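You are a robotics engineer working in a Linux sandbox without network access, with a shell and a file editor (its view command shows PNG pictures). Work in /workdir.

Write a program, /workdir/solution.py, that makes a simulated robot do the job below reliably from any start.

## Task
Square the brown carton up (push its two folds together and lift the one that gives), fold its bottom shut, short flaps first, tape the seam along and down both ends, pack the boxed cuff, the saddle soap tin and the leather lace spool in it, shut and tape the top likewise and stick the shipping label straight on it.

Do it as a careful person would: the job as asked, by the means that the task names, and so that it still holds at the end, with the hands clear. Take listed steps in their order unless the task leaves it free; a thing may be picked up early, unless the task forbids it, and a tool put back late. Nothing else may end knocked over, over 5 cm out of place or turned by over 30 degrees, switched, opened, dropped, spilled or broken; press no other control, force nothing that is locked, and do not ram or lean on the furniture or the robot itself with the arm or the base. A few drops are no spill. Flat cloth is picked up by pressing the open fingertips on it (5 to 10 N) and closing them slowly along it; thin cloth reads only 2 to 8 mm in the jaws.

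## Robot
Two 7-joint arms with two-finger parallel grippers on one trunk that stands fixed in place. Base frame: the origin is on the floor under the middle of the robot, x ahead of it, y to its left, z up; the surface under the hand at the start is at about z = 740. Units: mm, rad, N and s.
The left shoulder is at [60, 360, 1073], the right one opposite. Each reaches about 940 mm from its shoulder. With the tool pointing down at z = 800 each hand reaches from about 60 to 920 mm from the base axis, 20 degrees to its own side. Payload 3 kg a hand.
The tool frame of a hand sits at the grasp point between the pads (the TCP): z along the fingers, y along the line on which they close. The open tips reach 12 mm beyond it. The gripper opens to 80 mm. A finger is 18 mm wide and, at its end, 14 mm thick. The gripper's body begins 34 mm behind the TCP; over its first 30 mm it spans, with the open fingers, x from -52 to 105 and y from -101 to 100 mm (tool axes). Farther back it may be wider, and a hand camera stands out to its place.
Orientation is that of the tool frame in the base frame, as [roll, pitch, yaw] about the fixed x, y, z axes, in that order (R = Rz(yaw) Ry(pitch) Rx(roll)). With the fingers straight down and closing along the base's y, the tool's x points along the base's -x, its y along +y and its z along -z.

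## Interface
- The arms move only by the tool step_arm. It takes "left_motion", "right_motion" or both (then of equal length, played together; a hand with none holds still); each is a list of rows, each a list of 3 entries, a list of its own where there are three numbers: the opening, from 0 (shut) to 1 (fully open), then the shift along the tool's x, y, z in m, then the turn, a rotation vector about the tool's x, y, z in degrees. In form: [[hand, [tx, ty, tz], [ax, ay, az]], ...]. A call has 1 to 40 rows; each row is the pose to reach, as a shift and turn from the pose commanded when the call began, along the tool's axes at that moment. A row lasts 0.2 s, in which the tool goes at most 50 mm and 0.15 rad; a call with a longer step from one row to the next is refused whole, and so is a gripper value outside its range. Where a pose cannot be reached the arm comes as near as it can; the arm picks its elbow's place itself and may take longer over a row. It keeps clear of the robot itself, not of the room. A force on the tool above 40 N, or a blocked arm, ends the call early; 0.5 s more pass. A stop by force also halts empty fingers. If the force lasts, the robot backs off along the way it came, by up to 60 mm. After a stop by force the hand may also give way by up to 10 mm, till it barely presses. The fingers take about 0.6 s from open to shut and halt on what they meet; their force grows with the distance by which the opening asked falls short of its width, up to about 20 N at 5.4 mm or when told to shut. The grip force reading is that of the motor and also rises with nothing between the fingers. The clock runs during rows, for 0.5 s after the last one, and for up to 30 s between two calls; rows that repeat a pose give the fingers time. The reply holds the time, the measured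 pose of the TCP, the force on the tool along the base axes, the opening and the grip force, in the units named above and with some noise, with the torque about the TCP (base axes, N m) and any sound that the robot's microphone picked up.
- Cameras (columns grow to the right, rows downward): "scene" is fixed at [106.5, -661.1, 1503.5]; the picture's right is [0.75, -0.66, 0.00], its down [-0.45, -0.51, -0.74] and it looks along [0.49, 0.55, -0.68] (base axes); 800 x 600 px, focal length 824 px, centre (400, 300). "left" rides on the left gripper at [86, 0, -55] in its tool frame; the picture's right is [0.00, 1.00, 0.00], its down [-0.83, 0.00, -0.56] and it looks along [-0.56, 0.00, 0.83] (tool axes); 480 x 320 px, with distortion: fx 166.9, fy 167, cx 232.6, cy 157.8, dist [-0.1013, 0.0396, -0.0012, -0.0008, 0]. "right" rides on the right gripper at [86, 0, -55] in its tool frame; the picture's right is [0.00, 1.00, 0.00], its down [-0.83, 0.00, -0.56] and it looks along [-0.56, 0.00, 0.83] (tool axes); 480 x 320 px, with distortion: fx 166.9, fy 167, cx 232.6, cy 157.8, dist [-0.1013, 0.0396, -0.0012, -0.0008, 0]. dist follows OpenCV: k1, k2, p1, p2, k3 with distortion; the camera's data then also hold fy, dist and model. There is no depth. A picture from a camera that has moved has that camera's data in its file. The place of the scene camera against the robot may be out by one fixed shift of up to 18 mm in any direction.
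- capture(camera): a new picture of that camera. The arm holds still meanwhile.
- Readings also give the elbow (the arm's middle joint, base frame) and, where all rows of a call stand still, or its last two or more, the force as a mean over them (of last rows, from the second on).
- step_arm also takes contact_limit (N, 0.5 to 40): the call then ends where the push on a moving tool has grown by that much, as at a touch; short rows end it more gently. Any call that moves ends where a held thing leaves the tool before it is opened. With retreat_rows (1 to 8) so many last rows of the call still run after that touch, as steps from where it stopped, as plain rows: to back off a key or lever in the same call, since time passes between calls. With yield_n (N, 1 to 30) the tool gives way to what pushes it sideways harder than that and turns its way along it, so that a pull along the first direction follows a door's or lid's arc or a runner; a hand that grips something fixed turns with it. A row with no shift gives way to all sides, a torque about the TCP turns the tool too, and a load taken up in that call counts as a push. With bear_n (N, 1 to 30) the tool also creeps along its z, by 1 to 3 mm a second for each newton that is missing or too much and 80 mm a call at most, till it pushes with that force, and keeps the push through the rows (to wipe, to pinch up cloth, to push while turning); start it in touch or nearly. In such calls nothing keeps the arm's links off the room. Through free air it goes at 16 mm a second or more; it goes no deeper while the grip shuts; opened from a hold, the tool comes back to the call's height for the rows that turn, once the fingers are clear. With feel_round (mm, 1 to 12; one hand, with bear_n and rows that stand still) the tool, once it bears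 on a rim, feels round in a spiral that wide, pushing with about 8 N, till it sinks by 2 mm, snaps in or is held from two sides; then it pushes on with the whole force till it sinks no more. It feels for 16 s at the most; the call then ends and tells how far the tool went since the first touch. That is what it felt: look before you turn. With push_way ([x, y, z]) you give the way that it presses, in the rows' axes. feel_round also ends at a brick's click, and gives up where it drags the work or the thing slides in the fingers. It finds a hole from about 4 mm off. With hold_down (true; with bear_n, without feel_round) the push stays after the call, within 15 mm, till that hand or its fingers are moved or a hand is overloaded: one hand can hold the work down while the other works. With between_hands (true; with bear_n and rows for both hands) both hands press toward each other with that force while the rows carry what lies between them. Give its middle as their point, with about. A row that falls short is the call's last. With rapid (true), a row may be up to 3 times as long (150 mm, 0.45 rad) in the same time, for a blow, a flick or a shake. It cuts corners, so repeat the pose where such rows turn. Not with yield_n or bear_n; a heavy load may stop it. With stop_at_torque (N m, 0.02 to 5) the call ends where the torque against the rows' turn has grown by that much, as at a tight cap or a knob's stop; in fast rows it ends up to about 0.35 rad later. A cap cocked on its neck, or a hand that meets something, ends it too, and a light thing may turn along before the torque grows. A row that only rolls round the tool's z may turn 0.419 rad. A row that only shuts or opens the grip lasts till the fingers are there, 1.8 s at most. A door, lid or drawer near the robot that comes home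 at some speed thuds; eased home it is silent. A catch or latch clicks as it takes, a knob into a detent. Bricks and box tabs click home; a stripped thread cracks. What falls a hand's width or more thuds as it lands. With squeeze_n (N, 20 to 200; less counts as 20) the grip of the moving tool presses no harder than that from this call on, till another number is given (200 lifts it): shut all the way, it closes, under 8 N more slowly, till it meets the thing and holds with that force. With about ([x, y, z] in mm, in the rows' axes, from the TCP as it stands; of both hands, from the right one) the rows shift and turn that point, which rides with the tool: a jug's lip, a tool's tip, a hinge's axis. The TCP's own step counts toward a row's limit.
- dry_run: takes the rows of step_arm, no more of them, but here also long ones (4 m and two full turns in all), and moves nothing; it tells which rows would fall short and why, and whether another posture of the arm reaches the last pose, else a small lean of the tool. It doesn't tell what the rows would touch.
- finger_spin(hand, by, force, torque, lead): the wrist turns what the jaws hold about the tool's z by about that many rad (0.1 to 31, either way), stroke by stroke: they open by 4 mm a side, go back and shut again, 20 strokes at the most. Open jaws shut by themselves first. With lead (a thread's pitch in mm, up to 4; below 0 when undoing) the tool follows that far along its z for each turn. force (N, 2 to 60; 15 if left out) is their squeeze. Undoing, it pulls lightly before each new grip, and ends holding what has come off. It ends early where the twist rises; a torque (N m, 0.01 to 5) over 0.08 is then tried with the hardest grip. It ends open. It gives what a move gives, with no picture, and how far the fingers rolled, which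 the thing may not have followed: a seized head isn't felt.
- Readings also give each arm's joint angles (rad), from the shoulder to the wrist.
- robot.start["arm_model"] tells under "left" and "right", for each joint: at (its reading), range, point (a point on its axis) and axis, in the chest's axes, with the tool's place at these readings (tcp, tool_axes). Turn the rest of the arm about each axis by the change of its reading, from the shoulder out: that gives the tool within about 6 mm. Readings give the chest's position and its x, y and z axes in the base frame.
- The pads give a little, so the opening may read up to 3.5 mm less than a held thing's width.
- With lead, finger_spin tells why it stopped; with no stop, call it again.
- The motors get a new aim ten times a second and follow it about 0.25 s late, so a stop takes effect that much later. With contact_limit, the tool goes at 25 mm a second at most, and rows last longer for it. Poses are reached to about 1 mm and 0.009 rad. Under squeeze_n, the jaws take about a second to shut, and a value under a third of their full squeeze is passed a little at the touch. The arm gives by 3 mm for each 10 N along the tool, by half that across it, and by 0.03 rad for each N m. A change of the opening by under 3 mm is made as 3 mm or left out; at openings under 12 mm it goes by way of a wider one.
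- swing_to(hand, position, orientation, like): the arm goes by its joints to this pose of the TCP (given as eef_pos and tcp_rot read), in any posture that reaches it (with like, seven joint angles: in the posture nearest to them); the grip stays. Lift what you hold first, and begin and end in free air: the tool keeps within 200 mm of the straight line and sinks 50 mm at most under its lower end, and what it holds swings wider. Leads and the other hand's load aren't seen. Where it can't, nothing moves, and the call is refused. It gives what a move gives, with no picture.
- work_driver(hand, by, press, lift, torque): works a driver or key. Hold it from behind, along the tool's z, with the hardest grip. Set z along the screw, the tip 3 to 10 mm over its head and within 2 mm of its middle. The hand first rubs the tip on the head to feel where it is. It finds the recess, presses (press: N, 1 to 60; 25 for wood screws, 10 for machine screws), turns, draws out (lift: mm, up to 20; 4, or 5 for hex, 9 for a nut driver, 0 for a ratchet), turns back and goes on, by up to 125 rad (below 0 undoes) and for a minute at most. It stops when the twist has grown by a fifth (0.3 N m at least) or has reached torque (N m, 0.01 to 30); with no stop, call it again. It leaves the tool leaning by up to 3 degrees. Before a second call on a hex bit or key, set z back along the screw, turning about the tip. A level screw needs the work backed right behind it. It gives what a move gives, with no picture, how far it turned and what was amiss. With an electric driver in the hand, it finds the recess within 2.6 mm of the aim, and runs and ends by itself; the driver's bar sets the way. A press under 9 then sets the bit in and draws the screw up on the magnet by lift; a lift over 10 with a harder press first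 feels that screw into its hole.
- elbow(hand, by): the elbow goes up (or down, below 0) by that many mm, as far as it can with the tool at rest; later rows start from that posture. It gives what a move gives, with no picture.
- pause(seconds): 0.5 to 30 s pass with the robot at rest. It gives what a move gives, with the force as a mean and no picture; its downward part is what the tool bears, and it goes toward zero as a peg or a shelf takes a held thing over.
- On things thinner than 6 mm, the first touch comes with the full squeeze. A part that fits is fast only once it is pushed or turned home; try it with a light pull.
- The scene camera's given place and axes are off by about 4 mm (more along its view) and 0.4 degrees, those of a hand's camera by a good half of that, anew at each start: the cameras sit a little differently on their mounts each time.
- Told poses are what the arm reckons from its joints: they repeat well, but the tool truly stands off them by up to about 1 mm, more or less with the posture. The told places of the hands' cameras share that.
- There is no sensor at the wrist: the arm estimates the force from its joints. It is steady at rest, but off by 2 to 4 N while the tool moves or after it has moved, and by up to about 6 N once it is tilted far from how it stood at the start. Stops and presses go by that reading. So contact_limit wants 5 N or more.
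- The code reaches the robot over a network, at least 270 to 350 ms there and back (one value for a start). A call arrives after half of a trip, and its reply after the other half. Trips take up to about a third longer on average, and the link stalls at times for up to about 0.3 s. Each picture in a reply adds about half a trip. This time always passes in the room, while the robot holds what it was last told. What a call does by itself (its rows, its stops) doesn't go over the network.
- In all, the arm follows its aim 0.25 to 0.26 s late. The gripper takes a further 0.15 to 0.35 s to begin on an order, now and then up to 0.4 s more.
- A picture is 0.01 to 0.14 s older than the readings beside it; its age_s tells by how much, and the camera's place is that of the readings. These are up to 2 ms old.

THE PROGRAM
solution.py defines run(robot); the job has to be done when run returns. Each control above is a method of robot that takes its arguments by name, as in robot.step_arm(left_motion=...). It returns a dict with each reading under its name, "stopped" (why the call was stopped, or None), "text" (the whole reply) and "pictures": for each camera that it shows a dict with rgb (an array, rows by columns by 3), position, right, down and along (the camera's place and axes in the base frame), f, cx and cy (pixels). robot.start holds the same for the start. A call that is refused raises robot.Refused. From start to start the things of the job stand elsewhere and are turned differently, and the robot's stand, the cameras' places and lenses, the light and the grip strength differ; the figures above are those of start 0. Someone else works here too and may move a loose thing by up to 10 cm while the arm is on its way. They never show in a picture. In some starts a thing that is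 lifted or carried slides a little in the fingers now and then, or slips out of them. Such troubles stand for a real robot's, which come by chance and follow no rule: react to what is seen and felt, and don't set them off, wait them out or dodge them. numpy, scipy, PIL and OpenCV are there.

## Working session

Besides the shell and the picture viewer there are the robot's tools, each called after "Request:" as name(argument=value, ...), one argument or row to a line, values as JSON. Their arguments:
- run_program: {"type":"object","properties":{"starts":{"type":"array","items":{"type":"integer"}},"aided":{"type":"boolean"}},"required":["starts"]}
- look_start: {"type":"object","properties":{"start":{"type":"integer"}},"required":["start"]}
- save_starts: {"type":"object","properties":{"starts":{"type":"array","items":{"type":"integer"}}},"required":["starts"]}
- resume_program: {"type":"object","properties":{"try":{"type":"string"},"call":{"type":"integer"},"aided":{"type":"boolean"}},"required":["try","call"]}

Start 0 reads:
t: 0.0
left_eef_pos: [597.0, 287.9, 977.1]
left_tcp_rot: [-3.141, 0.0, 3.14]
left_wrist_force: [0.0, 0.0, 0.0]
left_torque: [0.0, 0.0, 0.0]
left_finger_gap: 80.0
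left_finger_force: 0.0
left_joint angles: [0.101, 0.098, 0.033, 2.204, -0.005, 0.84, 0.136]
left_elbow: [172.0, 346.0, 1379.0]
right_eef_pos: [541.1, -120.2, 1071.5]
right_tcp_rot: [3.142, 0.0, 3.141]
right_wrist_force: [0.0, 0.0, 0.0]
right_torque: [0.0, 0.0, 0.0]
right_finger_gap: 80.0
right_finger_force: 0.0
right_joint angles: [0.367, -0.03, 0.094, 2.103, 0.003, 1.066, 0.461]
right_elbow: [124.9, -327.0, 1390.7]
chest position: [-0.1, 0.1, 1073.0]
chest axes: [[1.0, 0.0, 0.0], [0.0, 1.0, 0.0], [0.0, 0.0, 1.0]]
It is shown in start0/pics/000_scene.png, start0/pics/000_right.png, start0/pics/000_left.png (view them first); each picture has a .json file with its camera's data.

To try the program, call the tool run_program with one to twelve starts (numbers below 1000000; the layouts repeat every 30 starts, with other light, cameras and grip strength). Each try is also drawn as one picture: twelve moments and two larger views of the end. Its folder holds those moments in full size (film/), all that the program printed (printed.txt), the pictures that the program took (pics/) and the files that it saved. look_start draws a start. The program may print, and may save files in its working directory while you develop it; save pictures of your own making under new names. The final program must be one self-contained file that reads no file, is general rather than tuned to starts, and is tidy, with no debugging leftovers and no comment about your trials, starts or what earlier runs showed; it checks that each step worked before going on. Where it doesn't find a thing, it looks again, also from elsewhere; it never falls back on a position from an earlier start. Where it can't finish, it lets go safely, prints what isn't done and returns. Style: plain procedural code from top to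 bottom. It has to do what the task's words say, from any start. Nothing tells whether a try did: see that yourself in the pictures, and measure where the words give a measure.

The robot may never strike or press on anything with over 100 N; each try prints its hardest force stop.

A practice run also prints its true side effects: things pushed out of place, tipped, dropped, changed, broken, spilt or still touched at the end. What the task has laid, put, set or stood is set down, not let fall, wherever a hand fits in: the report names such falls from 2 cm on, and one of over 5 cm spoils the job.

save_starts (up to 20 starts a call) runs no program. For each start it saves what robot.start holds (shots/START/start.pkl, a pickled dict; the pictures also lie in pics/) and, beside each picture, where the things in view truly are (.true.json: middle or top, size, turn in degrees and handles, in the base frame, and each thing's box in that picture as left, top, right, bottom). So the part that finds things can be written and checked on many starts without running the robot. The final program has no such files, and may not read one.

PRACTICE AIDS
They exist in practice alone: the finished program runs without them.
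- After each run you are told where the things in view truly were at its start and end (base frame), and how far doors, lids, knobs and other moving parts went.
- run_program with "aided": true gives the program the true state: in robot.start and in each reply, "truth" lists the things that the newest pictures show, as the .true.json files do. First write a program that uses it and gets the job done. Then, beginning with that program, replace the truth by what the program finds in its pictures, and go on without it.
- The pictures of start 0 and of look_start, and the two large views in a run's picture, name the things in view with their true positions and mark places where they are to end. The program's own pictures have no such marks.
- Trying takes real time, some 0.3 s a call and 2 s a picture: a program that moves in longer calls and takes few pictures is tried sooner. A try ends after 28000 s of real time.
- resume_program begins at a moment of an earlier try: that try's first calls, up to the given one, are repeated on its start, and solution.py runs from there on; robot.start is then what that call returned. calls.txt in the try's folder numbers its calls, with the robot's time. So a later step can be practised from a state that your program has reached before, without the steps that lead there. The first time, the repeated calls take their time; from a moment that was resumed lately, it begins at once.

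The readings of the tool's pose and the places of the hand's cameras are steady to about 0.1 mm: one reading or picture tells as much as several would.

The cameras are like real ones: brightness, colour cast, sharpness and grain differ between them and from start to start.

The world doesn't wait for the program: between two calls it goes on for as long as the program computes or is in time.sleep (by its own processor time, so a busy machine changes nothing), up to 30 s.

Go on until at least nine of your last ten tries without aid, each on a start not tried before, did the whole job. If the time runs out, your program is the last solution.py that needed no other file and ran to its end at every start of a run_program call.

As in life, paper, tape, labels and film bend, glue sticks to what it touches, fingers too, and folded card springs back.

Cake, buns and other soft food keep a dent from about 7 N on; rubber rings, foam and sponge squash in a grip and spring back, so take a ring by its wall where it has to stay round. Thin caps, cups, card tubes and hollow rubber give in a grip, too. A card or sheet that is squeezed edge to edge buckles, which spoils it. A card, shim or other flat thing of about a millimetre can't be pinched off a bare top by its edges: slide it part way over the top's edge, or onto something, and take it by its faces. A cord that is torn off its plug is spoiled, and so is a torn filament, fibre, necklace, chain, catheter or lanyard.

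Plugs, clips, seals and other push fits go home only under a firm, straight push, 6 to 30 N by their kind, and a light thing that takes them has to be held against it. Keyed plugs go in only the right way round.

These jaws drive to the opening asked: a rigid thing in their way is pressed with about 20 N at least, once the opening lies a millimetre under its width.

```bash
cd /workdir && ls -laR . | head -50 && cat start0/pics/*.json && nproc && free -g && python3 -V && pip list 2>/dev/null
```

```text
.:
total 16
drwxr-xr-x  4 agent agent 4096 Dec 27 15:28 .
drwxr-xr-x 22 root  root  4096 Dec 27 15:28 ..
drwxr-xr-x  2 agent agent 4096 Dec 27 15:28 pics
drwxr-xr-x  3 agent agent 4096 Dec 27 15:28 start0

./pics:
total 8
drwxr-xr-x 2 agent agent 4096 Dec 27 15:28 .
drwxr-xr-x 4 agent agent 4096 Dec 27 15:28 ..

./start0:
total 12
drwxr-xr-x 3 agent agent 4096 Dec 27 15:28 .
drwxr-xr-x 4 agent agent 4096 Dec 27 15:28 ..
drwxr-xr-x 2 agent agent 4096 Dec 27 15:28 pics

./start0/pics:
total 1116
drwxr-xr-x 2 agent agent   4096 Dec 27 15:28 .
drwxr-xr-x 3 agent agent   4096 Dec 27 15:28 ..
-rw-r--r-- 1 agent agent    274 Jan  1  1970 000_left.json
-rw-r--r-- 1 agent agent 218336 Jan  1  1970 000_left.png
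-rw-r--r-- 1 agent agent    273 Jan  1  1970 000_right.json
-rw-r--r-- 1 agent agent 223022 Jan  1  1970 000_right.png
-rw-r--r-- 1 agent agent    197 Jan  1  1970 000_scene.json
-rw-r--r-- 1 agent agent 673842 Jan  1  1970 000_scene.png
{"position": [511.6, 288.1, 1031.7], "right": [0.0017, 1.0, 0.0009], "down": [0.8266, -0.0019, 0.5627], "along": [0.5627, -0.0002, -0.8267], "f": 166.9, "cx": 232.6, "cy": 157.8, "fy": 167.0, "dist": [-0.1013, 0.0396, -0.0012, -0.0008, 0], "model": "radial", "age_s": 0.052}{"position": [455.9, -120.9, 1126.0], "right": [0.0009, 1.0, 0.0004], "down": [0.826, -0.0009, 0.5636], "along": [0.5636, -0.0002, -0.826], "f": 166.9, "cx": 232.6, "cy": 157.8, "fy": 167.0, "dist": [-0.1013, 0.0396, -0.0012, -0.0008, 0], "model": "radial", "age_s": 0.048}{"position": [106.5, -661.1, 1503.5], "right": [0.7518, -0.6594, 0.0], "down": [-0.4459, -0.5084, -0.7367], "along": [0.4858, 0.5538, -0.6763], "f": 824.2, "cx": 400.0, "cy": 300.0, "age_s": 0.052}2
               total        used        free      shared  buff/cache   available
Mem:               3           0           3           0           0           3
Swap:              0           0           0
Python 3.13.15
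```

View /workdir/start0/pics/000_scene.png

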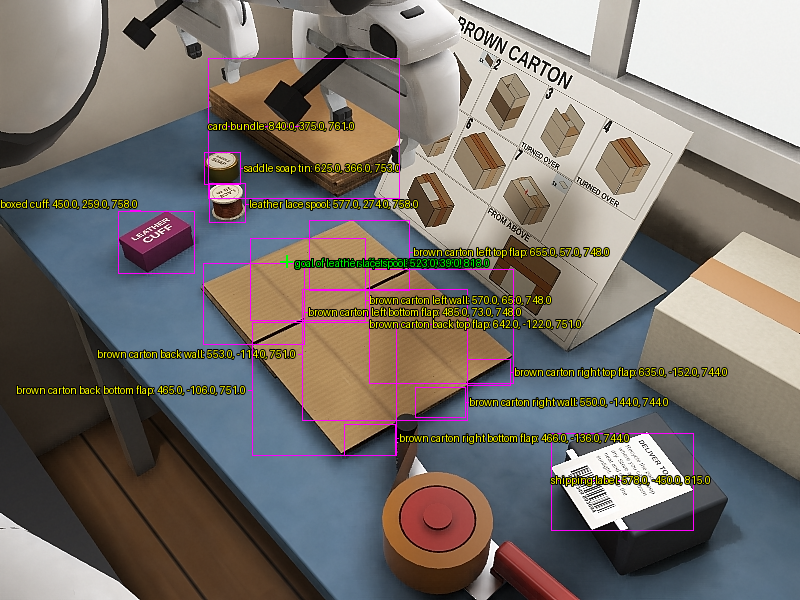

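View /workdir/start0/pics/000_right.png

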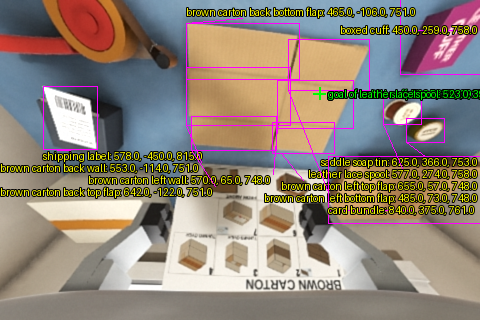

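View /workdir/start0/pics/000_left.png

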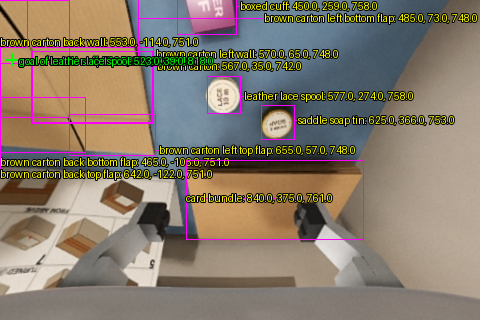

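Request:
save_starts(
  starts=[0,1,2,3,4,5,6,7,8,9,10,11,12,13,14,15,16,17,18,19],
)

```text
shots/0: start.pkl, pics/000_scene.true.json, pics/000_right.true.json, pics/000_left.true.json
shots/1: start.pkl, pics/000_scene.true.json, pics/000_right.true.json, pics/000_left.true.json
shots/2: start.pkl, pics/000_scene.true.json, pics/000_right.true.json, pics/000_left.true.json
shots/3: start.pkl, pics/000_scene.true.json, pics/000_right.true.json, pics/000_left.true.json
shots/4: start.pkl, pics/000_scene.true.json, pics/000_right.true.json, pics/000_left.true.json
shots/5: start.pkl, pics/000_scene.true.json, pics/000_right.true.json, pics/000_left.true.json
shots/6: start.pkl, pics/000_scene.true.json, pics/000_right.true.json, pics/000_left.true.json
shots/7: start.pkl, pics/000_scene.true.json, pics/000_right.true.json, pics/000_left.true.json
shots/8: start.pkl, pics/000_scene.true.json, pics/000_right.true.json, pics/000_left.true.json
shots/9: start.pkl, pics/000_scene.true.json, pics/000_right.true.json, pics/000_left.true.json
shots/10: start.pkl, pics/000_scene.true.json, pics/000_right.true.json, pics/000_left.true.json
shots/11: start.pkl, pics/000_scene.true.json, pics/000_right.true.json, pics/000_left.true.json
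shots/12: start.pkl, pics/000_scene.true.json, pics/000_right.true.json, pics/000_left.true.json
shots/13: start.pkl, pics/000_scene.true.json, pics/000_right.true.json, pics/000_left.true.json
shots/14: start.pkl, pics/000_scene.true.json, pics/000_right.true.json, pics/000_left.true.json
shots/15: start.pkl, pics/000_scene.true.json, pics/000_right.true.json, pics/000_left.true.json
shots/16: start.pkl, pics/000_scene.true.json, pics/000_right.true.json, pics/000_left.true.json
shots/17: start.pkl, pics/000_scene.true.json, pics/000_right.true.json, pics/000_left.true.json
shots/18: start.pkl, pics/000_scene.true.json, pics/000_right.true.json, pics/000_left.true.json
shots/19: start.pkl, pics/000_scene.true.json, pics/000_right.true.json, pics/000_left.true.json
```

Request:
save_starts(
  starts=[20,21,22,23,24,25,26,27,28,29],
)

```text
shots/20: start.pkl, pics/000_scene.true.json, pics/000_right.true.json, pics/000_left.true.json
shots/21: start.pkl, pics/000_scene.true.json, pics/000_right.true.json, pics/000_left.true.json
shots/22: start.pkl, pics/000_scene.true.json, pics/000_right.true.json, pics/000_left.true.json
shots/23: start.pkl, pics/000_scene.true.json, pics/000_right.true.json, pics/000_left.true.json
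shots/24: start.pkl, pics/000_scene.true.json, pics/000_right.true.json, pics/000_left.true.json
shots/25: start.pkl, pics/000_scene.true.json, pics/000_right.true.json, pics/000_left.true.json
shots/26: start.pkl, pics/000_scene.true.json, pics/000_right.true.json, pics/000_left.true.json
shots/27: start.pkl, pics/000_scene.true.json, pics/000_right.true.json, pics/000_left.true.json
shots/28: start.pkl, pics/000_scene.true.json, pics/000_right.true.json, pics/000_left.true.json
shots/29: start.pkl, pics/000_scene.true.json, pics/000_right.true.json, pics/000_left.true.json
```

```bash
cd /workdir && ls shots/0 shots/0/pics; cat shots/0/pics/000_scene.true.json; echo; python3 -c "
import pickle
s=pickle.load(open('shots/0/start.pkl','rb'))
for k,v in s.items():
    if k!='pictures': print(k, v)
print(s['pictures']['left'].keys())
"; python3 -c "
import numpy, scipy, cv2, PIL; print(numpy.__version__, scipy.__version__, cv2.__version__, PIL.__version__)
import matplotlib"
```

```text
shots/0:
pics
start.pkl

shots/0/pics:
000_left.json
000_left.png
000_left.true.json
000_right.json
000_right.png
000_right.true.json
000_scene.json
000_scene.png
000_scene.true.json
{"time_s": 0.0, "things": [{"name": "brown carton", "centre": [567.0, 35.0, 742.0], "size": [210.0, 101.0, 4.0], "yaw": -95.0, "tilt": 0, "foot_top_z": [740.0, 743.0]}, {"name": "boxed cuff", "centre": [450.0, 259.0, 758.0], "size": [85.0, 55.0, 36.0], "yaw": 8.0, "tilt": 0, "foot_top_z": [740.0, 776.0], "box": [118, 211, 194, 273]}, {"name": "brown carton inside", "top": [523.0, 39.0, 818.0], "size": [198.0, 138.0], "yaw": -95.0}, {"name": "saddle soap tin", "centre": [625.0, 366.0, 753.0], "size": [54.0, 54.0, 27.0], "yaw": -76.0, "tilt": 0, "foot_top_z": [740.0, 767.0], "box": [204, 152, 240, 184]}, {"name":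 "leather lace spool", "centre": [577.0, 274.0, 758.0], "size": [50.0, 50.0, 36.0], "yaw": -180.0, "tilt": 0, "foot_top_z": [740.0, 776.0], "box": [209, 183, 245, 222]}, {"name": "shipping label", "centre": [578.0, -450.0, 815.0], "size": [76.0, 114.0, 0.0], "yaw": -109.0, "tilt": 0, "foot_top_z": [814.0, 816.0], "box": [551, 433, 693, 530]}, {"name": "brown carton back wall", "centre": [553.0, -114.0, 751.0], "moves": "turns", "axis": [-1.0, 0.09, 0.0], "pivot": [544.0, -219.0, 749.0], "now": 178.0, "shut_open": [90.0, 0.0], "box": [302, 289, 467, 420]}, {"name": "brown carton left wall", "centre": [570.0, 65.0, 748.0], "moves": "turns", "axis": [-1.0, 0.09, 0.0], "pivot": [563.0, -10.0, 749.0], "now": 2.0, "shut_open": [90.0, 0.0], "box": [250, 238, 365, 320]}, {"name": "brown carton right wall", "centre": [550.0, -144.0, 744.0], "moves": "turns", "axis": [-1.0, 0.09, 0.0], "pivot": [557.0, -69.0, 743.0], "now": 2.0, "shut_open": [90.0, 0.0], "box": [415, 387, 465, 417]}, {"name": "brown carton back bottom flap", "centre": [465.0, -106.0, 751.0], "handles": [[432.0, -137.0, 751.0]], "moves": "turns", "axis": [-0.09, -1.0, 0.0], "pivot": [503.0, -109.0, 751.0], "now": 0.0, "shut_open": [90.0, 0.0], "box": [252, 322, 396, 455]}, {"name": "brown carton left top flap", "centre": [655.0, 57.0, 748.0], "handles": [[684.0, 54.0, 748.0]], "moves": "turns", "axis": [0.09, 1.0, -0.03], "pivot": [617.0, 61.0, 748.0], "now": 0.0, "shut_open": [90.0, 0.0], "box": [309, 220, 409, 290]}, {"name": "brown carton left bottom flap", "centre": [485.0, 73.0, 748.0], "handles": [[454.0, 52.0, 749.0]], "moves": "turns", "axis": [-0.09, -1.0, 0.03], "pivot": [523.0, 69.0, 748.0], "now": 0.0, "shut_open": [90.0, 0.0], "box": [203, 263, 304, 344]}, {"name": "brown carton right bottom flap", "centre":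 [466.0, -136.0, 744.0], "handles": [[438.0, -110.0, 744.0]], "moves": "turns", "axis": [0.09, 1.0, -0.03], "pivot": [504.0, -140.0, 744.0], "now": -0.0, "shut_open": [90.0, 0.0], "box": [344, 424, 395, 455]}, {"name": "brown carton back top flap", "centre": [642.0, -122.0, 751.0], "handles": [[671.0, -125.0, 751.0]], "moves": "turns", "axis": [0.09, 1.0, 0.0], "pivot": [604.0, -119.0, 751.0], "now": 0.0, "shut_open": [90.0, 0.0], "box": [369, 269, 513, 383]}, {"name": "card bundle", "centre": [840.0, 375.0, 761.0], "size": [365.0, 248.0, 42.0], "yaw": -90.0, "tilt": 0, "foot_top_z": [740.0, 782.0], "box": [208, 58, 399, 198]}, {"name": "brown carton right top flap", "centre": [635.0, -152.0, 744.0], "handles": [[665.0, -155.0, 744.0]], "moves": "turns", "axis": [-0.09, -1.0, 0.03], "pivot": [597.0, -148.0, 744.0], "now": -0.0, "shut_open": [90.0, 0.0], "box": [467, 359, 510, 385]}]}
stopped None
text t: 0.0
left_eef_pos: [597.0, 287.9, 977.1]
left_tcp_rot: [-3.141, 0.0, 3.14]
left_wrist_force: [0.0, 0.0, 0.0]
left_torque: [0.0, 0.0, 0.0]
left_finger_gap: 80.0
left_finger_force: 0.0
left_joint angles: [0.101, 0.098, 0.033, 2.204, -0.005, 0.84, 0.136]
left_elbow: [172.0, 346.0, 1379.0]
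right_eef_pos: [541.1, -120.2, 1071.5]
right_tcp_rot: [3.142, 0.0, 3.141]
right_wrist_force: [0.0, 0.0, 0.0]
right_torque: [0.0, 0.0, 0.0]
right_finger_gap: 80.0
right_finger_force: 0.0
right_joint angles: [0.367, -0.03, 0.094, 2.103, 0.003, 1.066, 0.461]
right_elbow: [124.9, -327.0, 1390.7]
chest position: [-0.1, 0.1, 1073.0]
chest axes: [[1.0, 0.0, 0.0], [0.0, 1.0, 0.0], [0.0, 0.0, 1.0]]
t 0.0
left_eef_pos [597.0, 287.9, 977.1]
left_tcp_rot [-3.141, 0.0, 3.14]
left_wrist_force [0.0, 0.0, 0.0]
left_torque [0.0, 0.0, 0.0]
left_finger_gap 80.0
left_finger_force 0.0
left_joint angles [0.101, 0.098, 0.033, 2.204, -0.005, 0.84, 0.136]
left_elbow [172.0, 346.0, 1379.0]
right_eef_pos [541.1, -120.2, 1071.5]
right_tcp_rot [3.142, 0.0, 3.141]
right_wrist_force [0.0, 0.0, 0.0]
right_torque [0.0, 0.0, 0.0]
right_finger_gap 80.0
right_finger_force 0.0
right_joint angles [0.367, -0.03, 0.094, 2.103, 0.003, 1.066, 0.461]
right_elbow [124.9, -327.0, 1390.7]
chest position [-0.1, 0.1, 1073.0]
chest axes [[1.0, 0.0, 0.0], [0.0, 1.0, 0.0], [0.0, 0.0, 1.0]]
arm_model {'left': {'at': [0.10123, 0.09826, 0.03264, 2.2047, -0.00524, 0.83933, 0.13596], 'range': [[-2.86234, 2.86234], [-1.72788, 1.72788], [-2.86234, 2.86234], [0.10472, 3.03687], [-2.86234, 2.86234], [-0.57596, 3.12414], [-3.64774, 2.07694]], 'point': [[60.0, 360.0, 0.0], [60.0, 360.0, 0.0], [90.8, 356.9, 314.5], [172.2, 345.9, 306.4], [509.8, 299.9, 111.1], [509.8, 299.9, 111.1], [597.0, 287.9, 4.0]], 'axis': [[0.0, 0.0, -1.0], [0.1011, 0.9949, 0.0], [-0.0976, 0.0099, -0.9952], [0.1333, 0.9911, -0.0032], [-0.7368, 0.1012, 0.6685], [0.1367, 0.9906, 0.0007], [0.0005, -0.0007, 1.0]], 'slides': [False, False, False, False, False, False, False], 'tcp': [596.9, 288.0, -96.0], 'tool_axes': [[-1.0, 0.0012, 0.0005], [0.0012, 1.0, 0.0007],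 [-0.0005, 0.0007, -1.0]]}, 'right': {'at': [0.36634, -0.0295, 0.09495, 2.10312, 0.00349, 1.06727, 0.45989], 'range': [[-2.86234, 2.86234], [-1.72788, 1.72788], [-2.86234, 2.86234], [0.10472, 3.03687], [-2.86234, 2.86234], [-0.57596, 3.12414], [-3.64774, 2.07694]], 'point': [[60.0, -360.0, 0.0], [60.0, -360.0, 0.0], [51.3, -363.3, 315.9], [125.1, -326.6, 318.3], [462.2, -159.5, 205.5], [462.2, -159.5, 205.5], [541.1, -120.4, 98.5]], 'axis': [[0.0, 0.0, 1.0], [-0.3583, 0.9336, 0.0], [-0.0275, -0.0106, 0.9996], [-0.4451, 0.8955, -0.0028], [0.7852, 0.3888, -0.482], [-0.4436, 0.8962, 0.0002], [0.0005, 0.0005, -1.0]], 'slides': [False, False, False, False, False, False, False], 'tcp': [541.1, -120.3, -1.5], 'tool_axes': [[-1.0, 0.0003, -0.0005], [0.0003, 1.0, 0.0005], [0.0005, 0.0005, -1.0]]}}
dict_keys(['position', 'right', 'down', 'along', 'f', 'cx', 'cy', 'fy', 'dist', 'model', 'age_s', 'rgb'])
2.3.5 1.16.1 4.12.0 12.3.0Traceback (most recent call last):
  File "<string>", line 3, in <module>
    import matplotlib
ModuleNotFoundError: No module named 'matplotlib'
```

```bash
cd /workdir && mkdir -p tmp && python3 -c "
import cv2, numpy as np
for g in range(5):
    ims=[cv2.imread(f'shots/{i}/pics/000_scene.png') for i in range(g*6,g*6+6)]
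    ims=[cv2.putText(cv2.resize(im,(640,480),interpolation=cv2.INTER_AREA),str(g*6+k),(10,30),0,1,(0,255,0),2) for k,im in enumerate(ims)]
    cv2.imwrite(f'tmp/m{g}.png',np.vstack([np.hstack(ims[:3]),np.hstack(ims[3:])]))
"
python3 -c "
import json,glob
for i in range(30):
    T={}
    for c in ['scene','left','right']:
        for t in json.load(open(f'shots/{i}/pics/000_{c}.true.json'))['things']: T[t['name']]=t
    print(i, json.load(open(f'shots/{i}/pics/000_scene.json'))['position'])
    for n,t in T.items():
        if 'wall' in n or 'flap' in n: continue
        print('   ',n,{k:v for k,v in t.items() if k not in('name','box','tilt')})
" | head -150
```

```text
0 [106.5, -661.1, 1503.5]
    brown carton {'centre': [567.0, 35.0, 742.0], 'size': [210.0, 101.0, 4.0], 'yaw': -95.0, 'foot_top_z': [740.0, 743.0]}
    boxed cuff {'centre': [450.0, 259.0, 758.0], 'size': [85.0, 55.0, 36.0], 'yaw': 8.0, 'foot_top_z': [740.0, 776.0]}
    brown carton inside {'top': [523.0, 39.0, 818.0], 'size': [198.0, 138.0], 'yaw': -95.0}
    saddle soap tin {'centre': [625.0, 366.0, 753.0], 'size': [54.0, 54.0, 27.0], 'yaw': -76.0, 'foot_top_z': [740.0, 767.0]}
    leather lace spool {'centre': [577.0, 274.0, 758.0], 'size': [50.0, 50.0, 36.0], 'yaw': -180.0, 'foot_top_z': [740.0, 776.0]}
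    shipping label {'centre': [578.0, -450.0, 815.0], 'size': [76.0, 114.0, 0.0], 'yaw': -109.0, 'foot_top_z': [814.0, 816.0]}
    card bundle {'centre': [840.0, 375.0, 761.0], 'size': [365.0, 248.0, 42.0], 'yaw': -90.0, 'foot_top_z': [740.0, 782.0]}
1 [134.7, 75.8, 2124.2]
    brown carton {'centre': [463.0, 122.0, 742.0], 'size': [210.0, 101.0, 4.0], 'yaw': -115.0, 'foot_top_z': [740.0, 743.0]}
    boxed cuff {'centre': [368.0, 339.0, 758.0], 'size': [85.0, 55.0, 36.0], 'yaw': 144.0, 'foot_top_z': [740.0, 776.0]}
    brown carton inside {'top': [423.0, 141.0, 818.0], 'size': [198.0, 138.0], 'yaw': -115.0}
    saddle soap tin {'centre': [610.0, 279.0, 753.0], 'size': [54.0, 54.0, 27.0], 'yaw': -47.0, 'foot_top_z': [740.0, 767.0]}
    leather lace spool {'centre': [496.0, 427.0, 758.0], 'size': [50.0, 50.0, 36.0], 'yaw': 37.0, 'foot_top_z': [740.0, 776.0]}
    shipping label {'centre': [515.0, -341.0, 815.0], 'size': [76.0, 114.0, 0.0], 'yaw': -81.0, 'foot_top_z': [814.0, 816.0]}
    carton leaflet {'centre': [835.0, 0.0, 873.0], 'size': [420.0, 193.0, 265.0], 'yaw': -87.0, 'foot_top_z': [740.0, 1005.0]}
    card bundle {'centre': [790.0, 475.0, 761.0], 'size': [365.0, 248.0, 42.0], 'yaw': -90.0, 'foot_top_z': [740.0, 782.0]}
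2 [62.8, -46.3, 1785.8]
    brown carton {'centre': [400.0, 95.0, 742.0], 'size': [210.0, 101.0, 4.0], 'yaw': -90.0, 'foot_top_z': [740.0, 743.0]}
    boxed cuff {'centre': [301.0, 322.0, 758.0], 'size': [85.0, 55.0, 36.0], 'yaw': -55.0, 'foot_top_z': [740.0, 776.0]}
    brown carton inside {'top': [355.0, 95.0, 818.0], 'size': [198.0, 138.0], 'yaw': -90.0}
    saddle soap tin {'centre': [420.0, 424.0, 753.0], 'size': [54.0, 54.0, 27.0], 'yaw': -19.0, 'foot_top_z': [740.0, 767.0]}
    leather lace spool {'centre': [418.0, 336.0, 758.0], 'size': [50.0, 50.0, 36.0], 'yaw': -49.0, 'foot_top_z': [740.0, 776.0]}
    shipping label {'centre': [510.0, -365.0, 815.0], 'size': [76.0, 114.0, 0.0], 'yaw': -90.0, 'foot_top_z': [814.0, 816.0]}
    carton leaflet {'centre': [769.0, -15.0, 873.0], 'size': [420.0, 193.0, 265.0], 'yaw': -90.0, 'foot_top_z': [740.0, 1005.0]}
    label feeder {'centre': [536.0, -365.0, 777.0], 'size': [120.0, 118.0, 75.0], 'yaw': -90.0, 'foot_top_z': [740.0, 815.0]}
3 [-76.5, 18.7, 1495.6]
    brown carton {'centre': [501.0, 174.0, 742.0], 'size': [210.0, 101.0, 4.0], 'yaw': -88.0, 'foot_top_z': [740.0, 743.0]}
    boxed cuff {'centre': [368.0, 520.0, 758.0], 'size': [85.0, 55.0, 36.0], 'yaw': -25.0, 'foot_top_z': [740.0, 776.0]}
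    brown carton inside {'top': [456.0, 173.0, 818.0], 'size': [198.0, 138.0], 'yaw': -88.0}
    saddle soap tin {'centre': [376.0, 388.0, 753.0], 'size': [54.0, 54.0, 27.0], 'yaw': 1.0, 'foot_top_z': [740.0, 767.0]}
    leather lace spool {'centre': [565.0, 373.0, 758.0], 'size': [50.0, 50.0, 36.0], 'yaw': -115.0, 'foot_top_z': [740.0, 776.0]}
    shipping label {'centre': [572.0, -289.0, 815.0], 'size': [76.0, 114.0, 0.0], 'yaw': -110.0, 'foot_top_z': [814.0, 816.0]}
    carton leaflet {'centre': [794.0, 74.0, 873.0], 'size': [420.0, 193.0, 265.0], 'yaw': -90.0, 'foot_top_z': [740.0, 1005.0]}
    label feeder {'centre': [597.0, -298.0, 777.0], 'size': [120.0, 118.0, 75.0], 'yaw': -110.0, 'foot_top_z': [740.0, 815.0]}
4 [-80.6, -3.8, 1488.2]
    brown carton {'centre': [453.0, 67.0, 742.0], 'size': [210.0, 101.0, 4.0], 'yaw': -108.0, 'foot_top_z': [740.0, 743.0]}
    boxed cuff {'centre': [320.0, 281.0, 758.0], 'size': [85.0, 55.0, 36.0], 'yaw': -142.0, 'foot_top_z': [740.0, 776.0]}
    brown carton inside {'top': [410.0, 80.0, 818.0], 'size': [198.0, 138.0], 'yaw': -108.0}
    saddle soap tin {'centre': [496.0, 387.0, 753.0], 'size': [54.0, 54.0, 27.0], 'yaw': -130.0, 'foot_top_z': [740.0, 767.0]}
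    leather lace spool {'centre': [520.0, 282.0, 758.0], 'size': [50.0, 50.0, 36.0], 'yaw': -138.0, 'foot_top_z': [740.0, 776.0]}
    shipping label {'centre': [513.0, -381.0, 815.0], 'size': [76.0, 114.0, 0.0], 'yaw': -102.0, 'foot_top_z': [814.0, 816.0]}
    carton leaflet {'centre': [739.0, -21.0, 873.0], 'size': [420.0, 193.0, 265.0], 'yaw': -103.0, 'foot_top_z': [740.0, 1005.0]}
    label feeder {'centre': [538.0, -386.0, 777.0], 'size': [120.0, 118.0, 75.0], 'yaw': -102.0, 'foot_top_z': [740.0, 815.0]}
    card bundle {'centre': [740.0, 425.0, 761.0], 'size': [365.0, 248.0, 42.0], 'yaw': -90.0, 'foot_top_z': [740.0, 782.0]}
    red tape gun {'centre': [333.0, -366.0, 769.0], 'size': [307.0, 125.0, 58.0], 'yaw': 74.0, 'foot_top_z': [740.0, 798.0], 'handles': [[324.0, -461.0, 769.0]]}
5 [-78.4, 8.8, 1491.2]
    brown carton {'centre': [450.0, 69.0, 742.0], 'size': [210.0, 101.0, 4.0], 'yaw': 23.0, 'foot_top_z': [740.0, 743.0]}
    boxed cuff {'centre': [395.0, 384.0, 758.0], 'size': [85.0, 55.0, 36.0], 'yaw': -131.0, 'foot_top_z': [740.0, 776.0]}
    brown carton inside {'top': [467.0, 28.0, 818.0], 'size': [198.0, 138.0], 'yaw': 23.0}
    saddle soap tin {'centre': [579.0, 485.0, 753.0], 'size': [54.0, 54.0, 27.0], 'yaw': -127.0, 'foot_top_z': [740.0, 767.0]}
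    leather lace spool {'centre': [552.0, 375.0, 758.0], 'size': [50.0, 50.0, 36.0], 'yaw': -158.0, 'foot_top_z': [740.0, 776.0]}
    shipping label {'centre': [643.0, -320.0, 815.0], 'size': [76.0, 114.0, 0.0], 'yaw': -124.0, 'foot_top_z': [814.0, 816.0]}
    red tape gun {'centre': [466.0, -352.0, 769.0], 'size': [307.0, 125.0, 58.0], 'yaw': 83.0, 'foot_top_z': [740.0, 798.0], 'handles': [[472.0, -447.0, 769.0]]}
    label feeder {'centre': [664.0, -334.0, 777.0], 'size': [120.0, 118.0, 75.0], 'yaw': -124.0, 'foot_top_z': [740.0, 815.0]}
6 [23.3, -708.2, 1428.8]
    brown carton {'centre': [400.0, -5.0, 742.0], 'size': [210.0, 101.0, 4.0], 'yaw': -90.0, 'foot_top_z': [740.0, 743.0]}
    boxed cuff {'centre': [530.0, 195.0, 758.0], 'size': [85.0, 55.0, 36.0], 'yaw': -54.0, 'foot_top_z': [740.0, 776.0]}
    brown carton inside {'top': [355.0, -5.0, 818.0], 'size': [198.0, 138.0], 'yaw': -90.0}
    saddle soap tin {'centre': [503.0, 327.0, 753.0], 'size': [54.0, 54.0, 27.0], 'yaw': 15.0, 'foot_top_z': [740.0, 767.0]}
    leather lace spool {'centre': [398.0, 284.0, 758.0], 'size': [50.0, 50.0, 36.0], 'yaw': -162.0, 'foot_top_z': [740.0, 776.0]}
    shipping label {'centre': [510.0, -465.0, 815.0], 'size': [76.0, 114.0, 0.0], 'yaw': -90.0, 'foot_top_z': [814.0, 816.0]}
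    carton leaflet {'centre': [769.0, -115.0, 873.0], 'size': [420.0, 193.0, 265.0], 'yaw': -90.0, 'foot_top_z': [740.0, 1005.0]}
    card bundle {'centre': [740.0, 325.0, 761.0], 'size': [365.0, 248.0, 42.0], 'yaw': -90.0, 'foot_top_z': [740.0, 782.0]}
    label feeder {'centre': [536.0, -465.0, 777.0], 'size': [120.0, 118.0, 75.0], 'yaw': -90.0, 'foot_top_z': [740.0, 815.0]}
7 [107.4, 420.1, 2124.7]
    brown carton {'centre': [450.0, 145.0, 742.0], 'size': [210.0, 101.0, 4.0], 'yaw': -90.0, 'foot_top_z': [740.0, 743.0]}
    boxed cuff {'centre': [310.0, 336.0, 758.0], 'size': [85.0, 55.0, 36.0], 'yaw': -47.0, 'foot_top_z': [740.0, 776.0]}
    brown carton inside {'top': [405.0, 145.0, 818.0], 'size': [198.0, 138.0], 'yaw': -90.0}
    saddle soap tin {'centre': [585.0, 331.0, 753.0], 'size': [54.0, 54.0, 27.0], 'yaw': -147.0, 'foot_top_z': [740.0, 767.0]}
    leather lace spool {'centre': [318.0, 441.0, 758.0], 'size': [50.0, 50.0, 36.0], 'yaw': -18.0, 'foot_top_z': [740.0, 776.0]}
    shipping label {'centre': [560.0, -315.0, 815.0], 'size': [76.0, 114.0, 0.0], 'yaw': -90.0, 'foot_top_z': [814.0, 816.0]}
    carton leaflet {'centre': [819.0, 35.0, 873.0], 'size': [420.0, 193.0, 265.0], 'yaw': -90.0, 'foot_top_z': [740.0, 1005.0]}
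    red tape gun {'centre': [390.0, -331.0, 769.0], 'size': [307.0, 125.0, 58.0], 'yaw': 90.0, 'foot_top_z': [740.0, 798.0], 'handles': [[407.0, -425.0, 769.0]]}
8 [-23.9, -625.5, 1485.8]
    brown carton {'centre': [447.0, -18.0, 742.0], 'size': [210.0, 101.0, 4.0], 'yaw': -62.0, 'foot_top_z': [740.0, 743.0]}
    boxed cuff {'centre': [341.0, 300.0, 758.0], 'size': [85.0, 55.0, 36.0], 'yaw': -2.0, 'foot_top_z': [740.0, 776.0]}
    brown carton inside {'top': [407.0, -39.0, 818.0], 'size': [198.0, 138.0], 'yaw': -62.0}
    saddle soap tin {'centre': [650.0, 80.0, 753.0], 'size': [54.0, 54.0, 27.0], 'yaw': -26.0, 'foot_top_z': [740.0, 767.0]}
    leather lace spool {'centre': [461.0, 231.0, 758.0], 'size': [50.0, 50.0, 36.0], 'yaw': 23.0, 'foot_top_z': [740.0, 776.0]}
    shipping label {'centre': [572.0, -375.0, 815.0], 'size': [76.0, 114.0, 0.0], 'yaw': -64.0, 'foot_top_z': [814.0, 816.0]}
    label feeder {'centre': [595.0, -363.0, 777.0], 'size': [120.0, 118.0, 75.0], 'yaw': -64.0, 'foot_top_z': [740.0, 815.0]}
    carton leaflet {'centre': [827.0, -89.0, 873.0], 'size': [420.0, 193.0, 265.0], 'yaw': -89.0, 'foot_top_z': [740.0, 1005.0]}
9 [187.9, 38.7, 1823.9]
    brown carton {'centre': [410.0, 139.0, 742.0], 'size': [210.0, 101.0, 4.0], 'yaw': -87.0, 'foot_top_z': [740.0, 743.0]}
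    boxed cuff {'centre': [351.0, 421.0, 758.0], 'size': [85.0, 55.0, 36.0], 'yaw': 177.0, 'foot_top_z': [740.0, 776.0]}
    brown carton inside {'top': [366.0, 137.0, 818.0], 'size': [198.0, 138.0], 'yaw': -87.0}
    saddle soap tin {'centre': [606.0, 291.0, 753.0], 'size': [54.0, 54.0, 27.0], 'yaw': 74.0, 'foot_top_z': [740.0, 767.0]}
    leather lace spool {'centre': [384.0, 312.0, 758.0], 'size': [50.0, 50.0, 36.0], 'yaw': 78.0, 'foot_top_z': [740.0, 776.0]}
    shipping label {'centre': [545.0, -349.0, 815.0], 'size': [76.0, 114.0, 0.0], 'yaw': -94.0, 'foot_top_z': [814.0, 816.0]}
    carton leaflet {'centre': [712.0, 1.0, 873.0], 'size': [420.0, 193.0, 265.0], 'yaw': -88.0, 'foot_top_z': [740.0, 1005.0]}
    red tape gun {'centre': [387.0, -314.0, 769.0], 'size': [307.0, 125.0, 58.0], 'yaw': 83.0, 'foot_top_z': [740.0, 798.0], 'handles': [[394.0, -409.0, 769.0]]}
10 [187.5, 127.4, 1813.8]
    brown carton {'centre': [528.0, -76.0, 742.0], 'size': [210.0, 101.0, 4.0], 'yaw': -108.0, 'foot_top_z': [740.0, 743.0]}
    boxed cuff {'centre': [355.0, 135.0, 758.0], 'size': [85.0, 55.0, 36.0], 'yaw': 90.0, 'foot_top_z': [740.0, 776.0]}
    brown carton inside {'top': [486.0, -62.0, 818.0], 'size': [198.0, 138.0], 'yaw': -108.0}
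    saddle soap tin {'centre': [514.0, 161.0, 753.0], 'size': [54.0, 54.0, 27.0], 'yaw': -1.0, 'foot_top_z': [740.0, 767.0]}
    leather lace spool {'centre': [530.0, 363.0, 758.0], 'size': [50.0, 50.0, 36.0], 'yaw': -140.0, 'foot_top_z': [740.0, 776.0]}
    shipping label {'centre': [606.0, -406.0, 815.0], 'size': [76.0, 114.0, 0.0], 'yaw': -94.0, 'foot_top_z': [814.0, 816.0]}
    carton leaflet {'centre': [814.0, -89.0, 873.0], 'size': [420.0, 193.0, 265.0], 'yaw': -89.0, 'foot_top_z': [740.0, 1005.0]}
    label feeder {'centre': [632.0, -408.0, 777.0], 'size': [120.0, 118.0, 75.0], 'yaw': -94.0, 'foot_top_z': [740.0, 815.0]}
11 [32.4, -20.5, 2075.7]
    boxed cuff {'centre': [485.0, 183.0, 758.0], 'size': [85.0, 55.0, 36.0], 'yaw': -171.0, 'foot_top_z': [740.0, 776.0]}
    brown carton inside {'top': [486.0, 26.0, 818.0], 'size': [198.0, 138.0], 'yaw': -162.0}
    saddle soap tin {'centre': [403.0, 265.0, 753.0], 'size': [54.0, 54.0, 27.0], 'yaw': -158.0, 'foot_top_z': [740.0, 767.0]}
    leather lace spool {'centre': [463.0, 357.0, 758.0], 'size': [50.0, 50.0, 36.0], 'yaw': -100.0, 'foot_top_z': [740.0, 776.0]}
    shipping label {'centre': [510.0, -365.0, 815.0], 'size': [76.0, 114.0, 0.0], 'yaw': -90.0, 'foot_top_z': [814.0, 816.0]}
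    label feeder {'centre': [536.0, -365.0, 777.0], 'size': [120.0, 118.0, 75.0], 'yaw': -90.0, 'foot_top_z': [740.0, 815.0]}
    carton leaflet {'centre': [769.0, -15.0, 873.0], 'size': [420.0, 193.0, 265.0], 'yaw': -90.0, 'foot_top_z': [740.0, 1005.0]}
    red tape gun {'centre': [340.0, -381.0, 769.0], 'size': [307.0, 125.0, 58.0], 'yaw': 90.0, 'foot_top_z': [740.0, 798.0], 'handles': [[357.0, -475.0, 769.0]]}
12 [-78.3, 8.6, 1491.3]
    brown carton {'centre': [381.0, 202.0, 742.0], 'size': [210.0, 101.0, 4.0], 'yaw': -97.0, 'foot_top_z': [740.0, 743.0]}
    boxed cuff {'centre': [598.0, 256.0, 758.0], 'size': [85.0, 55.0, 36.0], 'yaw': -72.0, 'foot_top_z': [740.0, 776.0]}
    brown carton inside {'top': [337.0, 207.0, 818.0], 'size': [198.0, 138.0], 'yaw': -97.0}
    saddle soap tin {'centre': [469.0, 357.0, 753.0], 'size': [54.0, 54.0, 27.0], 'yaw': -92.0, 'foot_top_z': [740.0, 767.0]}
    leather lace spool {'centre': [321.0, 435.0, 758.0], 'size': [50.0, 50.0, 36.0], 'yaw': 46.0, 'foot_top_z': [740.0, 776.0]}
    shipping label {'centre': [455.0, -283.0, 815.0], 'size': [76.0, 114.0, 0.0], 'yaw': -88.0, 'foot_top_z': [814.0, 816.0]}
    carton leaflet {'centre': [760.0, 79.0, 873.0], 'size': [420.0, 193.0, 265.0], 'yaw': -89.0, 'foot_top_z': [740.0, 1005.0]}
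    card bundle {'centre': [740.0, 525.0, 761.0], 'size': [365.0, 248.0, 42.0], 'yaw': -90.0, 'foot_top_z': [740.0, 782.0]}
13 [-79.2, 1.4, 1489.8]
    brown carton {'centre': [410.0, 28.0, 742.0], 'size': [210.0, 101.0, 4.0], 'yaw': -92.0, 'foot_top_z': [740.0, 743.0]}
    boxed cuff {'centre': [369.0, 320.0, 758.0], 'size': [85.0, 55.0, 36.0], 'yaw': -160.0, 'foot_top_z': [740.0, 776.0]}
    brown carton inside {'top': [365.0, 30.0, 818.0], 'size': [198.0, 138.0], 'yaw': -92.0}
    saddle soap tin {'centre': [438.0, 214.0, 753.0], 'size': [54.0, 54.0, 27.0], 'yaw': -69.0, 'foot_top_z': [740.0, 767.0]}
    leather lace spool {'centre': [495.0, 434.0, 758.0], 'size': [50.0, 50.0, 36.0], 'yaw': -32.0, 'foot_top_z': [740.0, 776.0]}
    shipping label {'centre': [591.0, -433.0, 815.0], 'size': [76.0, 114.0, 0.0], 'yaw': -124.0, 'foot_top_z': [814.0, 816.0]}
    carton leaflet {'centre': [792.0, -54.0, 873.0], 'size': [420.0, 193.0, 265.0], 'yaw': -101.0, 'foot_top_z': [740.0, 1005.0]}
    label feeder {'centre': [612.0, -448.0, 777.0], 'size': [120.0, 118.0, 75.0], 'yaw': -124.0, 'foot_top_z': [740.0, 815.0]}
14 [141.2, 191.1, 1741.5]
    brown carton {'centre': [384.0, 57.0, 742.0], 'size': [210.0, 101.0, 4.0], 'yaw': -59.0, 'foot_top_z': [740.0, 743.0]}
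    boxed cuff {'centre': [520.0, 318.0, 758.0], 'size': [85.0, 55.0, 36.0], 'yaw': 78.0, 'foot_top_z': [740.0, 776.0]}
    brown carton inside {'top': [346.0, 35.0, 818.0], 'size': [198.0, 138.0], 'yaw': -59.0}
    saddle soap tin {'centre': [346.0, 279.0, 753.0], 'size': [54.0, 54.0, 27.0], 'yaw': -157.0, 'foot_top_z': [740.0, 767.0]}
    leather lace spool {'centre': [551.0, 164.0, 758.0], 'size': [50.0, 50.0, 36.0], 'yaw': 69.0, 'foot_top_z': [740.0, 776.0]}
    shipping label {'centre': [512.0, -330.0, 815.0], 'size': [76.0, 114.0, 0.0], 'yaw': -68.0, 'foot_top_z': [814.0, 816.0]}
    label feeder {'centre': [536.0, -320.0, 777.0], 'size': [120.0, 118.0, 75.0], 'yaw': -68.0, 'foot_top_z': [740.0, 815.0]}
    card bundle {'centre': [740.0, 425.0, 761.0], 'size': [365.0, 248.0, 42.0], 'yaw': -90.0, 'foot_top_z': [740.0, 782.0]}
    carton leaflet {'centre': [757.0, -13.0, 873.0], 'size': [420.0, 193.0, 265.0], 'yaw': -96.0, 'foot_top_z': [740.0, 1005.0]}
    red tape gun {'centre': [347.0, -381.0, 769.0], 'size': [307.0, 125.0, 58.0], 'yaw': 93.0, 'foot_top_z': [740.0, 798.0], 'handles': [[370.0, -474.0, 769.0]]}
15 [252.8, -546.7, 1569.9]
    brown carton {'centre': [479.0, 94.0, 742.0], 'size': [210.0, 101.0, 4.0], 'yaw': -90.0, 'foot_top_z': [740.0, 743.0]}
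    boxed cuff {'centre': [496.0, 359.0, 758.0], 'size': [85.0, 55.0, 36.0], 'yaw': 130.0, 'foot_top_z': [740.0, 776.0]}
    brown carton inside {'top': [434.0, 93.0, 818.0], 'size': [198.0, 138.0], 'yaw': -90.0}
    saddle soap tin {'centre': [386.0, 328.0, 753.0], 'size': [54.0, 54.0, 27.0], 'yaw': 88.0, 'foot_top_z': [740.0, 767.0]}
    leather lace spool {'centre': [618.0, 279.0, 758.0], 'size': [50.0, 50.0, 36.0], 'yaw': 7.0, 'foot_top_z': [740.0, 776.0]}
    shipping label {'centre': [524.0, -328.0, 815.0], 'size': [76.0, 114.0, 0.0], 'yaw': -100.0, 'foot_top_z': [814.0, 816.0]}
16 [115.1, 269.6, 1762.2]
    brown carton {'centre': [461.0, 99.0, 742.0], 'size': [210.0, 101.0, 4.0], 'yaw': -111.0, 'foot_top_z': [740.0, 743.0]}
    boxed cuff {'centre': [511.0, 311.0, 758.0], 'size': [85.0, 55.0, 36.0], 'yaw': 58.0, 'foot_top_z': [740.0, 776.0]}
    brown carton inside {'top': [420.0, 115.0, 818.0], 'size': [198.0, 138.0], 'yaw': -111.0}Exception ignored on flushing sys.stdout:
BrokenPipeError: [Errno 32] Broken pipe
```

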